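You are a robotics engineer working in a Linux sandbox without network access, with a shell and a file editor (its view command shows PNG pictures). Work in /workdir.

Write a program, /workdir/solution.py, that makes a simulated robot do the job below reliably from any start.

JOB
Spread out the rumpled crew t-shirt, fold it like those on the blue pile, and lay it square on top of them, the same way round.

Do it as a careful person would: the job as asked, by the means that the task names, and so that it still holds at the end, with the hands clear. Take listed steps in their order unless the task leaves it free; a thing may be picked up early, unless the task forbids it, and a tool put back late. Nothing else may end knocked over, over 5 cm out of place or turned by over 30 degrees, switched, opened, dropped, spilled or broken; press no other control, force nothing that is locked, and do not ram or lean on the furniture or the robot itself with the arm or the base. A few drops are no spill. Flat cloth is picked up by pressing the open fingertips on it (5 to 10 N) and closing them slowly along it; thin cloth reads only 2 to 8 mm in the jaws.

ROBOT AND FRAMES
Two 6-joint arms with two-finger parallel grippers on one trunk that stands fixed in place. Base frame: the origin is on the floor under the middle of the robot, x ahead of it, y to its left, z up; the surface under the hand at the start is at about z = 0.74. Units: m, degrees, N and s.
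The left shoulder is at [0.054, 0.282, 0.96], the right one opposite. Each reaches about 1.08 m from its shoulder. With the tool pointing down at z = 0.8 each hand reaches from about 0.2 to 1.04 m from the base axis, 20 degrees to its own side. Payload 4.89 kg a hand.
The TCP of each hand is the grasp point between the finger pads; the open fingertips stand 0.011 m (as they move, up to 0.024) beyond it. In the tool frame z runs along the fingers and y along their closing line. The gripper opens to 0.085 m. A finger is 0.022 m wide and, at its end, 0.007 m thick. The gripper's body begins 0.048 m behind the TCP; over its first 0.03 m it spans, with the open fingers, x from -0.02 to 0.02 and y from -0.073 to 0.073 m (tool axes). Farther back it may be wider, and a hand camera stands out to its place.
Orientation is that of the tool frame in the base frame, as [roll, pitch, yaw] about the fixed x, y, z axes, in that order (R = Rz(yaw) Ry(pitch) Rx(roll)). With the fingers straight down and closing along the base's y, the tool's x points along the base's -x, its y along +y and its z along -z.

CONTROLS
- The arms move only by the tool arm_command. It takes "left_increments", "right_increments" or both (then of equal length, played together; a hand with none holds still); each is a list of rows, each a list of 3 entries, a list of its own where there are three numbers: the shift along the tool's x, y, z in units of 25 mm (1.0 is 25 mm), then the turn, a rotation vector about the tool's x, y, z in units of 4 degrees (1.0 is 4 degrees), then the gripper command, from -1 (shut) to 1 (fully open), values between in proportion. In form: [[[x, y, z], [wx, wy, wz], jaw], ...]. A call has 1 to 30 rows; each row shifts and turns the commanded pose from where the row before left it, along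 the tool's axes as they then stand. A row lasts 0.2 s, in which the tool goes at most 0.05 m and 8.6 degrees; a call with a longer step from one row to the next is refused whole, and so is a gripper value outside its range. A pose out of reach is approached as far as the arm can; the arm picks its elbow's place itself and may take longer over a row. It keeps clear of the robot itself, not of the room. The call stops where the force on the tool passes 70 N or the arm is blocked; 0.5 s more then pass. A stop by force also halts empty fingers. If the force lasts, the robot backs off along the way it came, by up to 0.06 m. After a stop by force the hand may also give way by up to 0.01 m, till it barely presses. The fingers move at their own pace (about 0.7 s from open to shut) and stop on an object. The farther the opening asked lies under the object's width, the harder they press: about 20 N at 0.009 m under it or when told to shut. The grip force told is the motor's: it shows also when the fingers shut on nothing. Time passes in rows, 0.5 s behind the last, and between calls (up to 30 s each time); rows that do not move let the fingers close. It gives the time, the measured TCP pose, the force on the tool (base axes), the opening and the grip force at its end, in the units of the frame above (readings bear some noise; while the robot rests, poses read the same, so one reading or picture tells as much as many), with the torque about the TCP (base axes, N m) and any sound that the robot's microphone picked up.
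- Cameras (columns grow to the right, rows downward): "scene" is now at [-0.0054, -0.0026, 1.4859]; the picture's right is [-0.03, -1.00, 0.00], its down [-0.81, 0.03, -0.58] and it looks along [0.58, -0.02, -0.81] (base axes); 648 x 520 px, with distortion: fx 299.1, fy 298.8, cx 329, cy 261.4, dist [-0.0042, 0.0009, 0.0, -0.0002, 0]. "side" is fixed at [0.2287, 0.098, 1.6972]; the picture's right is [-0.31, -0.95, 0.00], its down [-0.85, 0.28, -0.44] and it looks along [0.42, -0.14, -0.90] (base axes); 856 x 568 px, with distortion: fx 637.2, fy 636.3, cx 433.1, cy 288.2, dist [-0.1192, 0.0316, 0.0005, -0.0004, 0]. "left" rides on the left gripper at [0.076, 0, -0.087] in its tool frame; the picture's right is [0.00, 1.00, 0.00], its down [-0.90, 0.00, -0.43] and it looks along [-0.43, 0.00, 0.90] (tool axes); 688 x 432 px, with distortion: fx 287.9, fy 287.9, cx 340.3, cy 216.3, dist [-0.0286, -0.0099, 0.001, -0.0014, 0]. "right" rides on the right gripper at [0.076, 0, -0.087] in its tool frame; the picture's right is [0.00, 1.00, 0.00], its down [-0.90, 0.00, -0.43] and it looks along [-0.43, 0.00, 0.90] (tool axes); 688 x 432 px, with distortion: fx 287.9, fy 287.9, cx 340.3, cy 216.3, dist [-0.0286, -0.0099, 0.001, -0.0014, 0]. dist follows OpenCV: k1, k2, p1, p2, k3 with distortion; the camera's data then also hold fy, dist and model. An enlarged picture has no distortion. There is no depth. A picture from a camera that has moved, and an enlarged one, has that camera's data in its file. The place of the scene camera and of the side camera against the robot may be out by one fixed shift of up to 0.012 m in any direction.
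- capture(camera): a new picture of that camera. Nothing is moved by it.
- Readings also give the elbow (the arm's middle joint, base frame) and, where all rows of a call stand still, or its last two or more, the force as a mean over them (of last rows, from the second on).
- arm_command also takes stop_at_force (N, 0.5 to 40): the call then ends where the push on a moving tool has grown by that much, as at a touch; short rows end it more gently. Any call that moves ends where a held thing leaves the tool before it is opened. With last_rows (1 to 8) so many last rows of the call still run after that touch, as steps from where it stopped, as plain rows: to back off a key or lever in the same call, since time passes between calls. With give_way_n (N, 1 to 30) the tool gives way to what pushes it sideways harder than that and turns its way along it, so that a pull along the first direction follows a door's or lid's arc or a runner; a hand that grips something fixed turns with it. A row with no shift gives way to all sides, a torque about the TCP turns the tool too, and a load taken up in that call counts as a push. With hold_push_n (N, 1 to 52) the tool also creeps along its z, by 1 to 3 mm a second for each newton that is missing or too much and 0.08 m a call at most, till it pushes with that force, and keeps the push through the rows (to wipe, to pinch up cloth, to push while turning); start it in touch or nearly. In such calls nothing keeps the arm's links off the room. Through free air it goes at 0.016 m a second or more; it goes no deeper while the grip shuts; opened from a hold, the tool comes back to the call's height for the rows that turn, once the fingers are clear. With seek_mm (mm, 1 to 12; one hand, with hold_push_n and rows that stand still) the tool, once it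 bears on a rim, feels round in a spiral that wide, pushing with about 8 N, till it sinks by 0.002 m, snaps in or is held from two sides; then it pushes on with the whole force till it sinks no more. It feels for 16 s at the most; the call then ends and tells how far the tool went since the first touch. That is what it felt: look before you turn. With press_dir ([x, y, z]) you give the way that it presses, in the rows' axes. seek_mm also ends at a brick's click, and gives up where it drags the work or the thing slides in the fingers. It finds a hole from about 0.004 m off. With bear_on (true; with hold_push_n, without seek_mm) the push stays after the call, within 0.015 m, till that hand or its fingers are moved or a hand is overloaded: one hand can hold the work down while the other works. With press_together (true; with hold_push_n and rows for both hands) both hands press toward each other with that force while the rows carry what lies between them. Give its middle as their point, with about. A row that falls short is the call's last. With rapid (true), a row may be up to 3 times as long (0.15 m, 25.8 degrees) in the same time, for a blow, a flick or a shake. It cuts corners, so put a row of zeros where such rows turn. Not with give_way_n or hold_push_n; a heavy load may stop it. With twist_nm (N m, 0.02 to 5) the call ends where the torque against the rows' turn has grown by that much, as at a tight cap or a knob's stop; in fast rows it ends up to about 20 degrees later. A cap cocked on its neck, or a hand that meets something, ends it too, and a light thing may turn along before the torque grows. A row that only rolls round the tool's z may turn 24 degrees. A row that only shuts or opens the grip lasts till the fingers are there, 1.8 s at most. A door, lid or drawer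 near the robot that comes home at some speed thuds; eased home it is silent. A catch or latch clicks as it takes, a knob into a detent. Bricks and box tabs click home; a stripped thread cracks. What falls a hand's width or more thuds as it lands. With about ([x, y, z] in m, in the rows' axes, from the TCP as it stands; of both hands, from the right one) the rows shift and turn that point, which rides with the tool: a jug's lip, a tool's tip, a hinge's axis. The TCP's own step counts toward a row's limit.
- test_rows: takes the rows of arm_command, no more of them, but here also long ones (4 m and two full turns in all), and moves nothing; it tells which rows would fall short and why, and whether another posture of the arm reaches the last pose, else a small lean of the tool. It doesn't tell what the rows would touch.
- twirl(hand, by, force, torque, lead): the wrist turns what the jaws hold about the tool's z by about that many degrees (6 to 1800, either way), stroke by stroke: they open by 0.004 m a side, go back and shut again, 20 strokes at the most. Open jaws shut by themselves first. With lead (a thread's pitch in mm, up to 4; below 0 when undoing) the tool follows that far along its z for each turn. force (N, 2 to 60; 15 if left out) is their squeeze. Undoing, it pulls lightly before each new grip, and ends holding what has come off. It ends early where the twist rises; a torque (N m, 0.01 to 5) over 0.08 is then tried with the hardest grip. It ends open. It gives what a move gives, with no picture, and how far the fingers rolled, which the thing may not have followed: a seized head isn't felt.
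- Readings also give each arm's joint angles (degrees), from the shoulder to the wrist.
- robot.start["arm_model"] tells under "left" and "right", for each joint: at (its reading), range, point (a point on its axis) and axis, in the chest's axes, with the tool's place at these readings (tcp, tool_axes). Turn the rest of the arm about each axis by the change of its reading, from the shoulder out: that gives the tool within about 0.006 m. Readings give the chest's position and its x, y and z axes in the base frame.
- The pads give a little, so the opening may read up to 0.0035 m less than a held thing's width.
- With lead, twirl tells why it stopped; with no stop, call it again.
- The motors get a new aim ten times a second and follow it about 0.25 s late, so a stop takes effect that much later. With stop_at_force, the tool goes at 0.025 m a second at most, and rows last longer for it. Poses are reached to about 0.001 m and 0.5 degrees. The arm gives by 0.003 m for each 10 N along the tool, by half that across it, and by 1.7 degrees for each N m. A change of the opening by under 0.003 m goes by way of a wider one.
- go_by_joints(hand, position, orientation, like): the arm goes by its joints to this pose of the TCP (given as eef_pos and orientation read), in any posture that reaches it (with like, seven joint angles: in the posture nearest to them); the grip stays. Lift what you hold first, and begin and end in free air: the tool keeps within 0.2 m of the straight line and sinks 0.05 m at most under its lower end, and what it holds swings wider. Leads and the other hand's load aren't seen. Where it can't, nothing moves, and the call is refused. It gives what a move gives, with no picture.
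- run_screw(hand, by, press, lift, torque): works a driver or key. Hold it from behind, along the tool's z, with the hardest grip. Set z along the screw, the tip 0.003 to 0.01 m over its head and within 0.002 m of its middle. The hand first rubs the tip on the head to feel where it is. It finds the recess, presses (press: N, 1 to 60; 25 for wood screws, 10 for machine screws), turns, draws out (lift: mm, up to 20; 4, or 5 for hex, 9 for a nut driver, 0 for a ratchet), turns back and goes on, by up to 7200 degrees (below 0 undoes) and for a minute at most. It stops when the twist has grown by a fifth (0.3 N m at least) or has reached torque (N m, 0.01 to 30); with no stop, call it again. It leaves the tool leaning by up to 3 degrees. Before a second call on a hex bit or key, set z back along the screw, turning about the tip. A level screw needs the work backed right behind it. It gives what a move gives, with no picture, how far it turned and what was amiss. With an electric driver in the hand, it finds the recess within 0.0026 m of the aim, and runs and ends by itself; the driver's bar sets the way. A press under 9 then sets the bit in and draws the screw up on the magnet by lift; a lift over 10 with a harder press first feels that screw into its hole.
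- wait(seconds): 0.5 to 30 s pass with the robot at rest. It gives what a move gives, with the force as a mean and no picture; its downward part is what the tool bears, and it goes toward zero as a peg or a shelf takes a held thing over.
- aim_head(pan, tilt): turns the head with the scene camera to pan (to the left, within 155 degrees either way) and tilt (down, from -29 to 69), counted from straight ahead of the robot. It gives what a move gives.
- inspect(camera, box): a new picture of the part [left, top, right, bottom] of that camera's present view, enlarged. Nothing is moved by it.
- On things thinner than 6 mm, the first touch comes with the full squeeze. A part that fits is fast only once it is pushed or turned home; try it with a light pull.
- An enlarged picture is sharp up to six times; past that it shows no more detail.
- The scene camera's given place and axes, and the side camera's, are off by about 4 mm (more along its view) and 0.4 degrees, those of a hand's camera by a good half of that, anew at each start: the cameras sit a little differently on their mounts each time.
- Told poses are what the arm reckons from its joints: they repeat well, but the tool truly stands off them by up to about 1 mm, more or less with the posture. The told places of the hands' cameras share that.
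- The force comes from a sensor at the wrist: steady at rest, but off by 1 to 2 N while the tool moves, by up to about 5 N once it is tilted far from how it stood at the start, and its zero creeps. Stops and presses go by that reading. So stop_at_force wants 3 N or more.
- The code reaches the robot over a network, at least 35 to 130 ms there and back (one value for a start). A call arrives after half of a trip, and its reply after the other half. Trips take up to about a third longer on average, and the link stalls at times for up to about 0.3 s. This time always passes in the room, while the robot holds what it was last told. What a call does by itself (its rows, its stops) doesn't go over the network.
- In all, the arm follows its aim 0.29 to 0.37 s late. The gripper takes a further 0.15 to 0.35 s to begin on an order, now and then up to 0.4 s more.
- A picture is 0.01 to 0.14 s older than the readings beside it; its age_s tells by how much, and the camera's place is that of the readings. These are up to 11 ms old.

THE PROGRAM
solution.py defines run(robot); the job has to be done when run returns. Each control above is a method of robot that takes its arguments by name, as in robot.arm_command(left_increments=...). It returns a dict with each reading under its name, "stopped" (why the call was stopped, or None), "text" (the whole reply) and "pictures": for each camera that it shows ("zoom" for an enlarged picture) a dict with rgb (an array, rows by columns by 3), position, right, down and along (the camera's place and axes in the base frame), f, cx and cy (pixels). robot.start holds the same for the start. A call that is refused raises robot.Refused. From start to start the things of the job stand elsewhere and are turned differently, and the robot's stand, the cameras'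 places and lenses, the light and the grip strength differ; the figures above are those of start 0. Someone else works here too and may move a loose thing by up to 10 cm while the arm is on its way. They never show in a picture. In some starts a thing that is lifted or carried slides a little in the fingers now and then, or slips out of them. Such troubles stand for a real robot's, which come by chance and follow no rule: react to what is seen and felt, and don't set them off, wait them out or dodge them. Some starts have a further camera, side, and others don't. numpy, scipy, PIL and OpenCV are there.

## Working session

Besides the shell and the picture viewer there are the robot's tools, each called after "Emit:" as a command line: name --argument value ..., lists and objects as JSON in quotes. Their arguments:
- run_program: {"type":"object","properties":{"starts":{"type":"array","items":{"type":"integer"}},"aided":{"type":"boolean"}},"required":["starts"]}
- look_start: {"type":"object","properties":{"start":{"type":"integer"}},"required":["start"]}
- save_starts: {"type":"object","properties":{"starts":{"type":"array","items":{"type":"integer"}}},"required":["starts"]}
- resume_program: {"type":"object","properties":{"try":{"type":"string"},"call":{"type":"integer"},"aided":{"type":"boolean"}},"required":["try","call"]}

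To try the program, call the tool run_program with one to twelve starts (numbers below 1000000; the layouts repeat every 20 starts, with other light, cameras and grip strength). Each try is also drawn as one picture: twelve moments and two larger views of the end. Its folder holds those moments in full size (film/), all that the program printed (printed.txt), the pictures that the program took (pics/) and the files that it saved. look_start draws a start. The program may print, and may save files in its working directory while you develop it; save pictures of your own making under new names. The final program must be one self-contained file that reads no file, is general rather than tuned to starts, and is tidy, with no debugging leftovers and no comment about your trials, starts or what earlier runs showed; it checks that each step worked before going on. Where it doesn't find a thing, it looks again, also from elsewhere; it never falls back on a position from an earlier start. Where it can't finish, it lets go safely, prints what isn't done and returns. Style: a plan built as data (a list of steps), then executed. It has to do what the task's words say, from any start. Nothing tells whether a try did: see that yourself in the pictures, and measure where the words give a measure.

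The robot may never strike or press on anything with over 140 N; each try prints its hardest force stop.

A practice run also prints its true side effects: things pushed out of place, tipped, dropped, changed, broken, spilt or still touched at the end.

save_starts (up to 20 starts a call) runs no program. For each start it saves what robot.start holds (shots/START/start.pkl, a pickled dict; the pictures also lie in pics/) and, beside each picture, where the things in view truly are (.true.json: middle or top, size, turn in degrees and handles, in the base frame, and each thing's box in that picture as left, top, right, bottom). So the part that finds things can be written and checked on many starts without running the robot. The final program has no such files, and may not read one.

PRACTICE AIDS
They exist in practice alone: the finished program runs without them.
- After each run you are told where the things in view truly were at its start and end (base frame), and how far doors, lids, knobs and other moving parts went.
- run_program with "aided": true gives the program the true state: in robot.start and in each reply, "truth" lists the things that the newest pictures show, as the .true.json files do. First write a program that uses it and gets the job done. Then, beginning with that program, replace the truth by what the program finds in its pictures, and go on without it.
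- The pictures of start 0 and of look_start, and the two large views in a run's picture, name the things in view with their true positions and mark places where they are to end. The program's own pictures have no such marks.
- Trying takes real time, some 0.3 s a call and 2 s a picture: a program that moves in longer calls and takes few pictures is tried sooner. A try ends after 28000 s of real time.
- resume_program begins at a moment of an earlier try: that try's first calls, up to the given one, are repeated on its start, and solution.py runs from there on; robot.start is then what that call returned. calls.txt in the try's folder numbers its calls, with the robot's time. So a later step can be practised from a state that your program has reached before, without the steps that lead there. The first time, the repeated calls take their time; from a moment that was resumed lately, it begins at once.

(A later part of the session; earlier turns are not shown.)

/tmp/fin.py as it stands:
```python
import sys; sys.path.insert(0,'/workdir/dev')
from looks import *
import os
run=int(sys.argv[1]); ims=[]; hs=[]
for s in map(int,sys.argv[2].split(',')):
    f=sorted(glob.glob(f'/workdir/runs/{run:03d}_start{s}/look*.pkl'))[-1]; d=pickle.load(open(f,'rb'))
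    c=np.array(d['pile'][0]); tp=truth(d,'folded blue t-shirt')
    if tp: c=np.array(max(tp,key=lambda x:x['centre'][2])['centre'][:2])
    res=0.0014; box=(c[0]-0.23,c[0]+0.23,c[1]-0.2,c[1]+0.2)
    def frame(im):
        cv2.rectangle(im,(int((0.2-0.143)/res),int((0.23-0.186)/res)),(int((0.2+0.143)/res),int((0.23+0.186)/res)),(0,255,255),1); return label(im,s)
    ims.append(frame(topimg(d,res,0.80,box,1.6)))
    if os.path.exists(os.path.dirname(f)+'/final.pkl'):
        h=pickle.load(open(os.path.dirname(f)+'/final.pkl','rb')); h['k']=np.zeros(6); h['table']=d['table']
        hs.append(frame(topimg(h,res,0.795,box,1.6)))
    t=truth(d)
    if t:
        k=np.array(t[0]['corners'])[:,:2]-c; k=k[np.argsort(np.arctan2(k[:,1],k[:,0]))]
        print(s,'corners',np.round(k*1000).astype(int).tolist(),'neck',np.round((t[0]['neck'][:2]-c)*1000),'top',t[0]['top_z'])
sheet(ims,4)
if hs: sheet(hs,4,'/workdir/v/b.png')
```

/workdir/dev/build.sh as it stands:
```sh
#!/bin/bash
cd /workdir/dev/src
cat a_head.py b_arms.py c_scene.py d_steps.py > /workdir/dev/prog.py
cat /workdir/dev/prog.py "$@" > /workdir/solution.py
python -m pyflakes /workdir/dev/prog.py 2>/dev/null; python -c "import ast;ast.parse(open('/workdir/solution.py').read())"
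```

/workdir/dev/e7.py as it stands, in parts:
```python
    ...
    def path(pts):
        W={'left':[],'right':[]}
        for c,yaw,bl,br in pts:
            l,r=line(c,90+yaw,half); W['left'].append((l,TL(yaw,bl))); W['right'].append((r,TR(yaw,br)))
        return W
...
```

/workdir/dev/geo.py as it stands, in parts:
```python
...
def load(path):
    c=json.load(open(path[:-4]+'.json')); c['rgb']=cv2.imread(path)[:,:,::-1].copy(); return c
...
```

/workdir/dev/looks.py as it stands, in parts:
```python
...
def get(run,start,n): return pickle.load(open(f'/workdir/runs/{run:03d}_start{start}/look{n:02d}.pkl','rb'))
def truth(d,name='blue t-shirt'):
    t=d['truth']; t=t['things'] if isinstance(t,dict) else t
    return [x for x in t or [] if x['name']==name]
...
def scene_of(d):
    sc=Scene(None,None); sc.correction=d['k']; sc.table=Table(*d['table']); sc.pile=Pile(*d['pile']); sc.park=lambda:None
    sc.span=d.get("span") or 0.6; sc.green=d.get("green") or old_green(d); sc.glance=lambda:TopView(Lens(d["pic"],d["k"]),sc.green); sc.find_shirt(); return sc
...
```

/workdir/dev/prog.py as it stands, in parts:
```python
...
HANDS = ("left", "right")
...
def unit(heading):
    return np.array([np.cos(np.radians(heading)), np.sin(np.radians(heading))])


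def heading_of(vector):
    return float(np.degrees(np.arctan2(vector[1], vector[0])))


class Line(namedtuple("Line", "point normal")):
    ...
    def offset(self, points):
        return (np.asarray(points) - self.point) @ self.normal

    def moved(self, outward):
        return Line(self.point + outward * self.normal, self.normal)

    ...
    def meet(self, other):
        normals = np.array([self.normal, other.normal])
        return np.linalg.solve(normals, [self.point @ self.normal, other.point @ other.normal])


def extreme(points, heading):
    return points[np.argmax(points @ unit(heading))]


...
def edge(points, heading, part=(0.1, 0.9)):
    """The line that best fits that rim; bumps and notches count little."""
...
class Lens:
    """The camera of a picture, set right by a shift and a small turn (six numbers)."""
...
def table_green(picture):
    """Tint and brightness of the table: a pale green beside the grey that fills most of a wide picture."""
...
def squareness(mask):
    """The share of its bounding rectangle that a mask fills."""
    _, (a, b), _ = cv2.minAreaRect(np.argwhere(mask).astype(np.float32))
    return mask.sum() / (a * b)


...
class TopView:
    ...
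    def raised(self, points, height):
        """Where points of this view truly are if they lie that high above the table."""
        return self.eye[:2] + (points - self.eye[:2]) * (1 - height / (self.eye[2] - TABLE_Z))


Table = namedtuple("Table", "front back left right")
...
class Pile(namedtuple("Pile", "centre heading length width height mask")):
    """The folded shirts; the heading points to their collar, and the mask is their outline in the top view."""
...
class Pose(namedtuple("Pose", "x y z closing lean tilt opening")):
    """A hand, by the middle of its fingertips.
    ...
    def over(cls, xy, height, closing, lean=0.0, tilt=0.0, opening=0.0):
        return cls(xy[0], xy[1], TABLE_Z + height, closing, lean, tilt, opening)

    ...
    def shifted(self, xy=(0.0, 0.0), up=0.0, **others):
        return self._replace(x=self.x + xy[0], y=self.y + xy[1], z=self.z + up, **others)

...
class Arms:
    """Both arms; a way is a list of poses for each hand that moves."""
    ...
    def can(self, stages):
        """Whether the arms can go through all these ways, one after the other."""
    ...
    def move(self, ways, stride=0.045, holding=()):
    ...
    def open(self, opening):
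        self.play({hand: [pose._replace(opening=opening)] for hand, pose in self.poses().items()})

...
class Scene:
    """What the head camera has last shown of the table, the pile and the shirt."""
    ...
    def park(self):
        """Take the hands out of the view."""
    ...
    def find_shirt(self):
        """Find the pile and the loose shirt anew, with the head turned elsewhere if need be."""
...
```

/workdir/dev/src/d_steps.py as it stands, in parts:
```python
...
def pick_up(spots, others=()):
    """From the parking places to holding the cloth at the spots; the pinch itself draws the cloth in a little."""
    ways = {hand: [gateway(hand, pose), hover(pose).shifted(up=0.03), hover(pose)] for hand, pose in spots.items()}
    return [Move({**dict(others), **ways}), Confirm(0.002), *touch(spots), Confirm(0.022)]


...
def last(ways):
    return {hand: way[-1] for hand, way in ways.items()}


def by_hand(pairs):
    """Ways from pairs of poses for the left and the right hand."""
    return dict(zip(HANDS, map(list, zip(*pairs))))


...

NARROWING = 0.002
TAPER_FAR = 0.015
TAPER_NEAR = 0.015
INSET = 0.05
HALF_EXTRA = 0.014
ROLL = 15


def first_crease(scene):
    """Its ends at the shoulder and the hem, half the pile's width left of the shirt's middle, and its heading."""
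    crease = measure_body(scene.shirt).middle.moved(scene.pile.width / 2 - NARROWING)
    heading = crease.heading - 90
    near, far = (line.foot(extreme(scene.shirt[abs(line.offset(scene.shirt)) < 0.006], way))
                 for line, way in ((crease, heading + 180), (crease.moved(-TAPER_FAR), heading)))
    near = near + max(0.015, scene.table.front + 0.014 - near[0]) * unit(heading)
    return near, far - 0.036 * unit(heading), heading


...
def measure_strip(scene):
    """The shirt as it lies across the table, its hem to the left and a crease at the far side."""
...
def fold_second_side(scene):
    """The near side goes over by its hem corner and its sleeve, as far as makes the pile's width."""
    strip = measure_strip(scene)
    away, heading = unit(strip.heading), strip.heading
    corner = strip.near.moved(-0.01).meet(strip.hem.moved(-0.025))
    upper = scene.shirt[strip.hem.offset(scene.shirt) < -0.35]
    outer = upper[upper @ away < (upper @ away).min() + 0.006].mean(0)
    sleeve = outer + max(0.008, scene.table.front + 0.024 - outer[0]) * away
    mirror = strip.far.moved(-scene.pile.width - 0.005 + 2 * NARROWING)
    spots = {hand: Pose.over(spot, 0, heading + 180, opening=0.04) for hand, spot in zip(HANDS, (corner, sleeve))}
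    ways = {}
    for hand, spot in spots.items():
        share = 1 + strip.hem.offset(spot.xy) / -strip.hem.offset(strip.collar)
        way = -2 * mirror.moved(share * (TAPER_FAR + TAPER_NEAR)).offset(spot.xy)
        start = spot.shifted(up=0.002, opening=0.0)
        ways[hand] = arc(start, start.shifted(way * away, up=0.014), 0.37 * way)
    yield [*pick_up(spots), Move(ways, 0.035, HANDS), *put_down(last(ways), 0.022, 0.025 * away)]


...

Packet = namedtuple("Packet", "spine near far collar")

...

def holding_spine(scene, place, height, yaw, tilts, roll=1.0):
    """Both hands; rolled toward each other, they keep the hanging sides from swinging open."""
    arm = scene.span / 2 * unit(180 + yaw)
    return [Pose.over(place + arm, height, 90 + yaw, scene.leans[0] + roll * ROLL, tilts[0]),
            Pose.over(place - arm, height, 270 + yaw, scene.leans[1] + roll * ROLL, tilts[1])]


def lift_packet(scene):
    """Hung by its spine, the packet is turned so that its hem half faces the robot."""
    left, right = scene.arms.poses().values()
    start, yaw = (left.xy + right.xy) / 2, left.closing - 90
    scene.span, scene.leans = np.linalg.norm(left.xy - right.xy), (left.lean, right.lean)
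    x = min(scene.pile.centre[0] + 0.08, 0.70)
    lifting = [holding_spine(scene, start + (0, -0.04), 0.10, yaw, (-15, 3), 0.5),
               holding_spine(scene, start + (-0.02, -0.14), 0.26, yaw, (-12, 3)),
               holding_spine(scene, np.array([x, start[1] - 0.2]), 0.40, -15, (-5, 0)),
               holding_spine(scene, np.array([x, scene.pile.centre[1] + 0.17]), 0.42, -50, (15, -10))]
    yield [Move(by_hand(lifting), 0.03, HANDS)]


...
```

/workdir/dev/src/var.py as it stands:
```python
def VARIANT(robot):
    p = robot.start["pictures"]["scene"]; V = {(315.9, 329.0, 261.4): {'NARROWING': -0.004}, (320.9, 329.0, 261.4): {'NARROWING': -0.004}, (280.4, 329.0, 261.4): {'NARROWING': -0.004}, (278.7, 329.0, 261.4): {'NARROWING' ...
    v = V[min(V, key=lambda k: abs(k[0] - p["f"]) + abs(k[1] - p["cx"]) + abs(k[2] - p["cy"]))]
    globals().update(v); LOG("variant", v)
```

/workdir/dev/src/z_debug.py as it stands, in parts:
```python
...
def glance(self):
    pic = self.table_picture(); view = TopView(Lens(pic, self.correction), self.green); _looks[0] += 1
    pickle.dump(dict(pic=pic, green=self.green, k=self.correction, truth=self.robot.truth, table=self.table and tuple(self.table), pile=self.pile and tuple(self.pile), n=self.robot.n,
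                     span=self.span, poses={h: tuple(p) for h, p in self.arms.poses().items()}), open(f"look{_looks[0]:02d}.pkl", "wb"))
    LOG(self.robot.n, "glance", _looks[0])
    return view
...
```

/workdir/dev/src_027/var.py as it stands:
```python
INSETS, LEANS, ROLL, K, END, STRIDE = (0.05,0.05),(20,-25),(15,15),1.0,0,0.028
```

```bash
cd /workdir/dev; python - <<'E'
p='src/d_steps.py'; s=open(p).read()
s=s.replace('''NARROWING = 0.002
TAPER_FAR = 0.015
TAPER_NEAR = 0.015
INSET = 0.05
HALF_EXTRA = 0.014
ROLL = 15
''','''TAPER_FAR = 0.014
TAPER_NEAR = 0.026
SHOULDER_EXTRA = 0.022
INSET = 0.057
HALF_EXTRA = 0.014
ROLL = 15
''')
s=s.replace("scene.pile.width / 2 - NARROWING","scene.pile.width / 2").replace("-scene.pile.width - 0.005 + 2 * NARROWING","-scene.pile.width - SHOULDER_EXTRA")
old=s[s.index('Packet = namedtuple'):s.index('def holding_spine')]
new='''Packet = namedtuple("Packet", "spine near far collar_tips")


def measure_packet(scene):
    """The folded shirt on the table; it bulges at its spine, which lies to the left."""
    spine = edge(scene.view.raised(scene.shirt, 0.02), 90, (0.15, 0.85))
    low = scene.view.raised(scene.shirt, 0.004)
    near = edge(low, spine.heading + 90, (0.1, 0.6))
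    far = edge(scene.view.raised(scene.shirt, 0.035), spine.heading - 90, (0.4, 0.9))
    return Packet(spine, near, far, np.array([extreme(low, near.heading + turn) for turn in (78, 102)]))


def is_halved(scene):
    """The packet gains some length when it is hung up and laid down again."""
    scene.find_shirt()
    packet = measure_packet(scene)
    lack = scene.pile.length + packet.spine.offset(packet.collar_tips).min()
    return -0.015 < lack < 0.06 and squareness(scene.mask) > 0.8


def grip_spine(scene):
    """The grips are square to the collar, and far enough in to hold the folded sides shut as well."""
    packet = measure_packet(scene)
    line = packet.spine.moved(-0.013)
    middle = (packet.near.meet(line) + packet.far.meet(line)) / 2
    heading = line.heading + np.clip(heading_of(middle - packet.collar_tips.mean(0)) - line.heading, -4, 4)
    arm = (scene.pile.width / 2 - INSET) * unit(heading + 90)
    for left, right in ((33, -33), (40, -33), (45, -45), (55, -55)):
        yield pick_up({"left": Pose.over(middle + arm, 0, heading, left, -20, 0.06),
                       "right": Pose.over(middle - arm, 0, heading + 180, right, 0, 0.06)})


'''
s=s.replace(old,new).replace("0.10, yaw, (-15, 3), 0.5)","0.10, yaw, (-18, 0), 0.5)").replace("0.26, yaw, (-12, 3))","0.26, yaw, (-12, 0))")
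open(p,'w').write(s)
E
./build.sh z_debug.py; python - <<'E'
import sys; sys.path.insert(0,'/workdir/dev')
from looks import *
for run,ss in ((28,(100,102,103,110,101,107,113,123,104,105,115,128)),(19,(20,21,22,25,27,29,33,34))):
  for s in ss:
    fs=sorted(glob.glob(f'/workdir/runs/{run:03d}_start{s}/look*.pkl')); d=pickle.load(open(fs[-5],'rb')); sc=scene_of(d); p=measure_packet(sc)
    tips=p.collar_tips; w=next(grip_spine(sc))[2].ways; l,r=w['left'][0].xy,w['right'][0].xy; u=(l-r)/np.linalg.norm(l-r)
    sc2=scene_of(get(run,s,12 if run==28 else 11)); wd=np.ptp(sc2.view.raised(sc2.shirt,0.01)@unit(measure_strip(sc2).heading))
    print(s,round((np.mean(tips,0)[0]-truth(d)[0]['neck'][0])*1000),round(np.linalg.norm(tips[0]-tips[1])*1000),'skew',round(w['left'][0].closing-p.spine.heading,1),'neck',round((truth(d)[0]['neck'][:2]-(l+r)/2)@u*1000),
          'strip',round((wd-sc2.pile.width)*1000),round(squareness(sc2.mask),2),'lack',round((sc.pile.length+p.spine.offset(tips).min())*1000))
E
grep -A12 "== lay_on_pile" ../runs/028_start103/log.txt | cut -c1-200; python -c "
from looks import *
d=get(28,103,18); print(d['n'],d['pile'][:5],d['table'],d['k'].tolist(),d['poses'],d['span'])"
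```

```text
100 -2 151 skew -2.7 neck -6 strip 221 0.65 lack 25
102 -1 148 skew -2.1 neck -5 strip 223 0.65 lack 36
103 2 136 skew 0.4 neck -2 strip 214 0.65 lack 29
110 1 149 skew 2.7 neck -2 strip 226 0.65 lack 28
101 -1 147 skew 0.2 neck -5 strip 218 0.64 lack 27
107 -3 145 skew -2.6 neck -7 strip 221 0.63 lack 17
113 0 151 skew -4.0 neck 0 strip 222 0.64 lack 22
123 4 139 skew 0.9 neck -1 strip 209 0.66 lack 36
104 -3 143 skew -0.4 neck -7 strip 213 0.68 lack 32
105 -1 147 skew -2.6 neck -5 strip 219 0.67 lack 23
115 0 145 skew -1.9 neck -4 strip 225 0.64 lack 21
128 -4 145 skew -1.5 neck -9 strip 221 0.63 lack 20
20 1 151 skew 2.1 neck -3 strip 8 0.89 lack 36
21 -3 151 skew -2.3 neck -7 strip -4 0.91 lack 25
22 2 147 skew 2.2 neck -2 strip -2 0.91 lack 20
25 0 147 skew 1.7 neck -4 strip 5 0.88 lack 30
27 -2 150 skew 2.8 neck -6 strip 1 0.89 lack 31
29 0 146 skew 0.9 neck -4 strip -9 0.89 lack 39
33 0 142 skew 1.3 neck -4 strip 5 0.86 lack 44
34 -3 148 skew -0.6 neck -7 strip -3 0.9 lack 33
== lay_on_pile from call 97
98 glance 19
99    test: left hand would fall short: row 2, 3, 4, 5 (row 2: joint 3 at its end (1 is at the shoulder); short by 0.081 m and 8.0 degrees; another posture of the arm reaches the last pose)
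100    test: left hand would fall short: row 2, 3, 4 (row 2: joint 3 at its end (1 is at the shoulder); short by 0.061 m and 5.0 degrees; another posture of the arm reaches the last pose)
101    test: left hand would fall short: row 2, 3, 4 (row 2: joint 3 at its end (1 is at the shoulder); short by 0.049 m and 4.0 degrees; another posture of the arm reaches the last pose)
102    test: left hand would fall short: row 2, 3, 4 (row 2: joint 3 at its end (1 is at the shoulder); short by 0.043 m and 4.0 degrees; another posture of the arm reaches the last pose)
103    test: left hand would fall short: row 2, 3, 4 (row 2: joint 3 at its end (1 is at the shoulder); short by 0.026 m and 2.0 degrees; another posture of the arm reaches the last pose)
104    test: left hand would fall short: row 2, 3 (row 2: joint 3 at its end (1 is at the shoulder); short by 0.011 m and 1.0 degrees; another posture of the arm reaches the last pose)
106 [173.8|4260] n=30 L [ 0.687 -0.31   0.898] F=[ 3.9 -1.4 -3.5] w=5.9 R [ 0.692 -0.498  0.906] F=[0.8 1.3 0. ] w=6.7 
107 [175.9|4312] n=7 L [ 0.568 -0.313  0.829] F=[ 2.9 -0.9 -3. ] w=5.9 R [ 0.575 -0.494  0.83 ] F=[ 2.4  0.4 -0.2] w=6.7 
108 [177.4|4337] n=1 L [ 0.568 -0.313  0.829] F=[ 2.5 -0.8 -3.4] w=34.8 R [ 0.575 -0.494  0.83 ] F=[ 1.3  0.3 -0.1] w=34.8 
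109 [178.9|4353] n=4 L [ 0.549 -0.313  0.927] F=[ 2.7 -0.6 -3.9] w=34.8 R [ 0.563 -0.495  0.928] F=[ 1.3  0.3 -1.8] w=34.8 
110 [183.2|4359] n=18 L [0.623 0.42  1.103] F=[ 0.1 -0.1 -0.2] w=0.0 R [ 0.6   -0.361  1.104] F=[-0.3  0.6 -1.3] w=0.0 
95 (array([ 0.729, -0.419]), -0.22692196221271388, np.float64(0.3733103873332814), np.float64(0.28071008971798733), np.float64(0.039500070061935455)) (np.float64(0.49964658592177075), np.float64(1.195982246051248), np.float64(0.38800000000000096), np.float64(-0.5939999999999999)) [-0.00023293393620545862, 0.015023457191835406, -0.006157944287375782, -0.0013607331768217238, 0.0044629105370572845, 0.0028196666006760043] {'left': (np.float64(0.7521254413055235), np.float64(0.10005543047708927), np.float64(0.7529505143569817), np.float64(87.04372325396162), np.float64(33.23380821795611), np.float64(-15.376668388577821), 0.0), 'right': (np.float64(0.9330523716478585), np.float64(0.09184241501269559), np.float64(0.7539903176751577), np.float64(267.38185826225777), np.float64(-33.249029026135986), np.float64(2.928128447510174), 0.0)} 0.6027894009495045
```

```bash
cd /workdir/dev; cat > src/x4.py <<'E'

def _run(robot):
    arms = Arms(robot); scene = Scene(robot, arms)
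    arms.aim = {"left": Pose(0, 0, 0, 40, 0, 0, 0.0), "right": Pose(0, 0, 0, 220, 0, 0, 0.0)}
    scene.head = Lens(robot.capture(camera="scene")["pictures"]["scene"]); scene.green = table_green(scene.head.picture)
    scene.correction = np.array([-0.00023, 0.01502, -0.00616, -0.00136, 0.00446, 0.00282]); scene.table = Table(0.4996, 1.196, 0.388, -0.594)
    pile = scene.pile = Pile(np.array([0.729, -0.419]), -0.23, 0.3733, 0.2807, 0.0395, None); scene.span = 0.181; scene.leans = (33, -33)
    along, yaw = unit(pile.heading), pile.heading - 90
    def both(depth, height, aside, tilts, roll=1.0, dip=0, turn=0):
        place = pile.centre + (depth - pile.length / 2) * along + (0, 0.002 + aside)
        l, r = holding_spine(scene, place, pile.height + height, yaw + turn, tilts, roll)
        d, k = scene.span / 2 * np.sin(np.radians(dip)), (1 - np.cos(np.radians(dip))) / 2
        return [l.shifted(k * (r.xy - l.xy), up=-d, lean=l.lean + LEFT_DIP * dip), r.shifted(k * (l.xy - r.xy), up=d, lean=r.lean - dip)]
    ways = by_hand([both(*w) for w in PATH + [(0.085, 0.045, 0, (30, -10), 0), (0.033, 0.03, 0, (20, 3), 0)]])
    if not arms.can([ways]): return print("no reach")
    arms.move(ways, STRIDE, HANDS)
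    ends = last(ways); arms.open(0.035)
    arms.move({"left": [ends["left"].shifted(-0.02 * along, up=up, opening=0.035) for up in (0.02, 0.1)],
               "right": [ends["right"].shifted(-0.015 * along, up=up, tilt=10, opening=0.035) for up in (0.02, 0.1)]}, 0.04)
    scene.park(); scene.glance()
E
cat > x4.sh <<'E'
echo "STRIDE, LEFT_DIP, PATH = $1" > /workdir/dev/src/var.py; /workdir/dev/build.sh z_debug.py x4.py var.py
E
chmod +x x4.sh; ./x4.sh "0.025, 0, [(0.27,0.38,0.14,(70,-25)),(0.385,0.365,0.1,(80,-30)),(0.385,0.322,0.1,(80,-30)),(0.29,0.305,0.0,(78,-30)),(0.265,0.27,-0.025,(75,-30),0.4),(0.24,0.19,-0.015,(65,-25),0.4)]"
```

```text
(no output)
```

Emit:
resume_program --try "028_start103" --call 97 --aided true

```text
start 103: the program ran to its end; ended at 184 s after 8 calls; force stops 0; side effects: none; picture: runs/029_start103/film.png
truly, at the start (base frame, m): blue t-shirt middle [0.692, 0.03, 0.754], its own corners (two of the hem, then the upper outer ends) [[0.943, -0.149, 0.746], [0.906, 0.244, 0.741], [0.555, 0.285, 0.746], [0.57, -0.176, 0.745]], the middle of its top edge [0.573, 0.044, 0.776], 44% lying open; folded blue t-shirt middle [0.732, -0.419, 0.769], turned -89.0 degrees; folded blue t-shirt middle [0.749, -0.414, 0.749], turned -91.0 degrees
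truly, at the end (base frame, m): blue t-shirt middle [0.703, -0.416, 0.794], its own corners (two of the hem, then the upper outer ends) [[0.835, -0.339, 0.781], [0.79, -0.463, 0.781], [0.801, -0.407, 0.791], [0.76, -0.393, 0.785]], the middle of its top edge [0.903, -0.4, 0.781], 30% lying open; folded blue t-shirt middle [0.731, -0.419, 0.769], turned -89.0 degrees; folded blue t-shirt middle [0.749, -0.414, 0.749], turned -91.0 degrees; orange wiping cloth middle [0.515, 0.554, 0.755], its own corners [[0.471, 0.433, 0.75], [0.509, 0.511, 0.741], [0.58, 0.657, 0.741], [0.61, 0.535, 0.741]], 32% lying open; white wiping cloth middle [0.755, 0.533, 0.757], its own corners [[0.796, 0.446, 0.741], [0.724, 0.496, 0.741], [0.707, 0.527, 0.741], [0.791, 0.664, 0.742]], 29% lying open
```

```bash
cd /workdir/dev; ./x4.sh "0.025, 0.5, [(0.27,0.38,0.1,(70,-25),1,10),(0.37,0.385,0.075,(80,-35),1,22),(0.37,0.325,0.075,(80,-35),1,22),(0.335,0.27,0.04,(78,-30),1,16),(0.28,0.215,0,(68,-25),1,8)]"
```

```text
(no output)
```

Emit:
resume_program --try "028_start103" --call 97 --aided true

```text
start 103: the program ran to its end; ended at 167 s after 2 calls; force stops 0; side effects: crew tee is still touched; picture: runs/030_start103/film.png
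truly, at the start (base frame, m): blue t-shirt middle [0.692, 0.03, 0.754], its own corners (two of the hem, then the upper outer ends) [[0.943, -0.149, 0.746], [0.906, 0.244, 0.741], [0.555, 0.285, 0.746], [0.57, -0.176, 0.745]], the middle of its top edge [0.573, 0.044, 0.776], 44% lying open; folded blue t-shirt middle [0.732, -0.419, 0.769], turned -89.0 degrees; folded blue t-shirt middle [0.749, -0.414, 0.749], turned -91.0 degrees
truly, at the end (base frame, m): blue t-shirt middle [0.7, -0.25, 1.01], its own corners (two of the hem, then the upper outer ends) [[0.656, -0.215, 0.851], [0.695, -0.299, 0.882], [0.694, -0.214, 0.93], [0.69, -0.251, 0.951]], the middle of its top edge [0.719, -0.232, 0.81], 7% lying open; folded blue t-shirt middle [0.732, -0.419, 0.769], turned -89.0 degrees; folded blue t-shirt middle [0.749, -0.414, 0.749], turned -91.0 degrees
no reach
```

```bash
cd /workdir/dev; cut -c1-330 ../runs/030_start103/log.txt; cut -c1-200 ../runs/029_start103/log.txt; python /tmp/fin.py 29 103; cp ../v/a.png ../v/c.png; python /tmp/fin.py 28 103; python -c "
import cv2,numpy as np
a,c=cv2.imread('/workdir/v/a.png'),cv2.imread('/workdir/v/c.png'); w=a.shape[1]//4
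cv2.imwrite('/workdir/v/a.png',cv2.resize(np.hstack([a[:,:w],c[:,:w]]),None,fx=1.4,fy=1.4))"
```

```text
2    test: left hand would fall short: row 2, 3 (row 2: joint 3 at its end (1 is at the shoulder); short by 0.014 m and 1.0 degrees; another posture of the arm reaches the last pose)
3 [173.3|1580] n=30 L [ 0.75  -0.324  0.961] F=[ 3.9 -0.7 -3.5] w=5.9 R [ 0.756 -0.51   0.973] F=[0.5 1.4 0.7] w=6.7 
4 [176.9|1643] n=11 L [ 0.569 -0.313  0.828] F=[ 3.2 -1.2 -2.3] w=5.6 R [ 0.577 -0.496  0.829] F=[2.4 0.9 0.6] w=6.7 
5 [178.4|1664] n=1 L [ 0.569 -0.313  0.828] F=[ 2.4 -0.9 -3. ] w=35.5 R [ 0.576 -0.497  0.829] F=[2.2 1.2 0. ] w=34.8 
6 [179.9|1679] n=4 L [ 0.549 -0.313  0.927] F=[ 2.  -0.8 -3.6] w=35.5 R [ 0.564 -0.494  0.929] F=[ 1.  -0.2 -1. ] w=34.8 
7 [184.2|1684] n=18 L [0.621 0.42  1.102] F=[ 0.1 -0.7  0. ] w=0.0 R [ 0.6   -0.36   1.102] F=[ 0.4  0.7 -0.3] w=0.0 
8 glance 1
103 corners [[-176, -132], [160, -116], [143, 151], [-171, 142]] neck [172.  19.] top 0.825
103 corners [[-178, -132], [156, -106], [139, 156], [-185, 133]] neck [167.  28.] top 0.821
```

View /workdir/v/a.png

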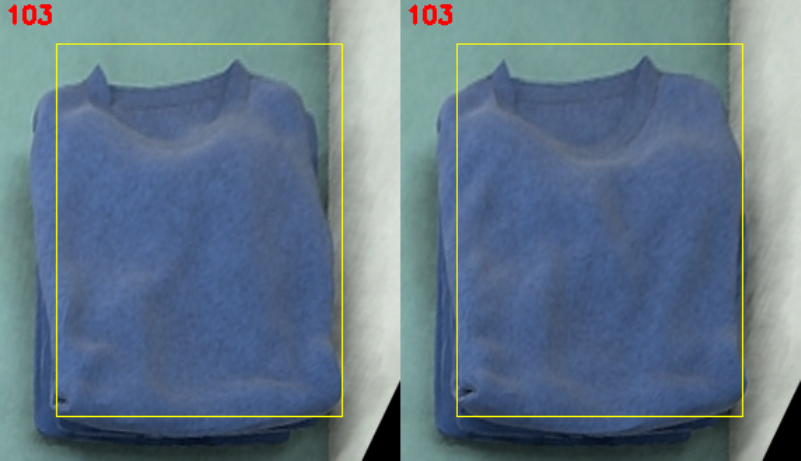

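```bash
cd /workdir/dev; ./x4.sh "0.025, 0, [(0.27,0.38,0.13,(70,-25)),(0.375,0.365,0.09,(80,-35)),(0.375,0.328,0.09,(80,-35)),(0.29,0.315,0.0,(78,-35)),(0.255,0.285,-0.04,(75,-35),0.1),(0.24,0.19,-0.025,(65,-25),0.1)]"
```

```text
(no output)
```

Emit:
resume_program --try "028_start103" --call 97 --aided true

```text
start 103: the program ran to its end; ended at 184 s after 8 calls; force stops 0; side effects: none; picture: runs/031_start103/film.png
truly, at the start (base frame, m): blue t-shirt middle [0.692, 0.03, 0.754], its own corners (two of the hem, then the upper outer ends) [[0.943, -0.149, 0.746], [0.906, 0.244, 0.741], [0.555, 0.285, 0.746], [0.57, -0.176, 0.745]], the middle of its top edge [0.573, 0.044, 0.776], 44% lying open; folded blue t-shirt middle [0.732, -0.419, 0.769], turned -89.0 degrees; folded blue t-shirt middle [0.749, -0.414, 0.749], turned -91.0 degrees
truly, at the end (base frame, m): blue t-shirt middle [0.698, -0.424, 0.796], its own corners (two of the hem, then the upper outer ends) [[0.823, -0.355, 0.782], [0.782, -0.498, 0.781], [0.793, -0.457, 0.784], [0.759, -0.409, 0.792]], the middle of its top edge [0.898, -0.412, 0.781], 30% lying open; folded blue t-shirt middle [0.731, -0.419, 0.769], turned -89.0 degrees; folded blue t-shirt middle [0.749, -0.414, 0.749], turned -91.0 degrees; orange wiping cloth middle [0.515, 0.554, 0.755], its own corners [[0.471, 0.433, 0.75], [0.509, 0.511, 0.741], [0.58, 0.657, 0.741], [0.61, 0.535, 0.741]], 32% lying open; white wiping cloth middle [0.755, 0.533, 0.757], its own corners [[0.796, 0.446, 0.741], [0.724, 0.496, 0.741], [0.707, 0.527, 0.741], [0.791, 0.664, 0.742]], 29% lying open
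```

```bash
cd /workdir/dev; ./x4.sh "0.025, 0.3, [(0.27,0.38,0.13,(70,-25),1,8),(0.375,0.38,0.1,(80,-35),1,15),(0.375,0.325,0.1,(80,-35),1,15),(0.28,0.305,0.0,(78,-30),1,12),(0.265,0.27,-0.02,(75,-30),0.6,8),(0.24,0.19,-0.01,(65,-25),0.4)]"
```

```text
(no output)
```

Emit:
resume_program --try "028_start103" --call 97 --aided true

```text
start 103: the program ran to its end; ended at 184 s after 8 calls; force stops 0; side effects: none; picture: runs/032_start103/film.png
truly, at the start (base frame, m): blue t-shirt middle [0.692, 0.03, 0.754], its own corners (two of the hem, then the upper outer ends) [[0.943, -0.149, 0.746], [0.906, 0.244, 0.741], [0.555, 0.285, 0.746], [0.57, -0.176, 0.745]], the middle of its top edge [0.573, 0.044, 0.776], 44% lying open; folded blue t-shirt middle [0.732, -0.419, 0.769], turned -89.0 degrees; folded blue t-shirt middle [0.749, -0.414, 0.749], turned -91.0 degrees
truly, at the end (base frame, m): blue t-shirt middle [0.703, -0.418, 0.794], its own corners (two of the hem, then the upper outer ends) [[0.852, -0.346, 0.791], [0.818, -0.489, 0.781], [0.795, -0.4, 0.798], [0.776, -0.389, 0.784]], the middle of its top edge [0.9, -0.419, 0.781], 30% lying open; folded blue t-shirt middle [0.731, -0.419, 0.769], turned -89.0 degrees; folded blue t-shirt middle [0.749, -0.414, 0.749], turned -91.0 degrees; orange wiping cloth middle [0.515, 0.554, 0.755], its own corners [[0.471, 0.433, 0.75], [0.509, 0.511, 0.741], [0.58, 0.657, 0.741], [0.61, 0.535, 0.741]], 32% lying open; white wiping cloth middle [0.755, 0.533, 0.757], its own corners [[0.796, 0.446, 0.741], [0.724, 0.496, 0.741], [0.707, 0.527, 0.741], [0.791, 0.664, 0.742]], 29% lying open
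```

```bash
cd /workdir/dev; cat > /tmp/cmp.py <<'E'
import sys,subprocess,cv2,numpy as np
ims=[]
for r in sys.argv[2:]:
    try:
        print(r,subprocess.check_output(['python','/tmp/fin.py',r,sys.argv[1]],text=True,stderr=subprocess.DEVNULL).strip()); a=cv2.imread('/workdir/v/a.png'); ims.append(cv2.putText(a[:,:a.shape[1]//4].copy(),r,(200,16),0,0.55,(0,0,255),2))
    except Exception: print(r,'none')
cv2.imwrite('/workdir/v/a.png',cv2.resize(np.hstack(ims),None,fx=1.2,fy=1.2))
E
python /tmp/cmp.py 103 29 31 32; cut -c1-200 ../runs/031_start103/log.txt | head -3
```

```text
29 103 corners [[-176, -132], [160, -116], [143, 151], [-171, 142]] neck [172.  19.] top 0.825
31 103 corners [[-182, -130], [151, -119], [140, 135], [-173, 142]] neck [167.   7.] top 0.827
32 103 corners [[-184, -131], [150, -124], [141, 142], [-170, 141]] neck [169.   0.] top 0.824
3 [173.3|205] n=30 L [ 0.733 -0.332  0.947] F=[ 4.  -0.4 -3. ] w=5.9 R [ 0.74  -0.515  0.956] F=[0.7 1.2 0.6] w=6.7 
4 [176.7|268] n=10 L [ 0.568 -0.314  0.829] F=[ 3.  -1.  -2.1] w=5.6 R [ 0.575 -0.494  0.83 ] F=[2.6 0.5 0.2] w=6.7 
5 [178.2|294] n=1 L [ 0.568 -0.314  0.829] F=[ 2.1 -0.8 -2.8] w=35.5 R [ 0.575 -0.494  0.83 ] F=[ 2.3  0.8 -0.5] w=34.8 
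```

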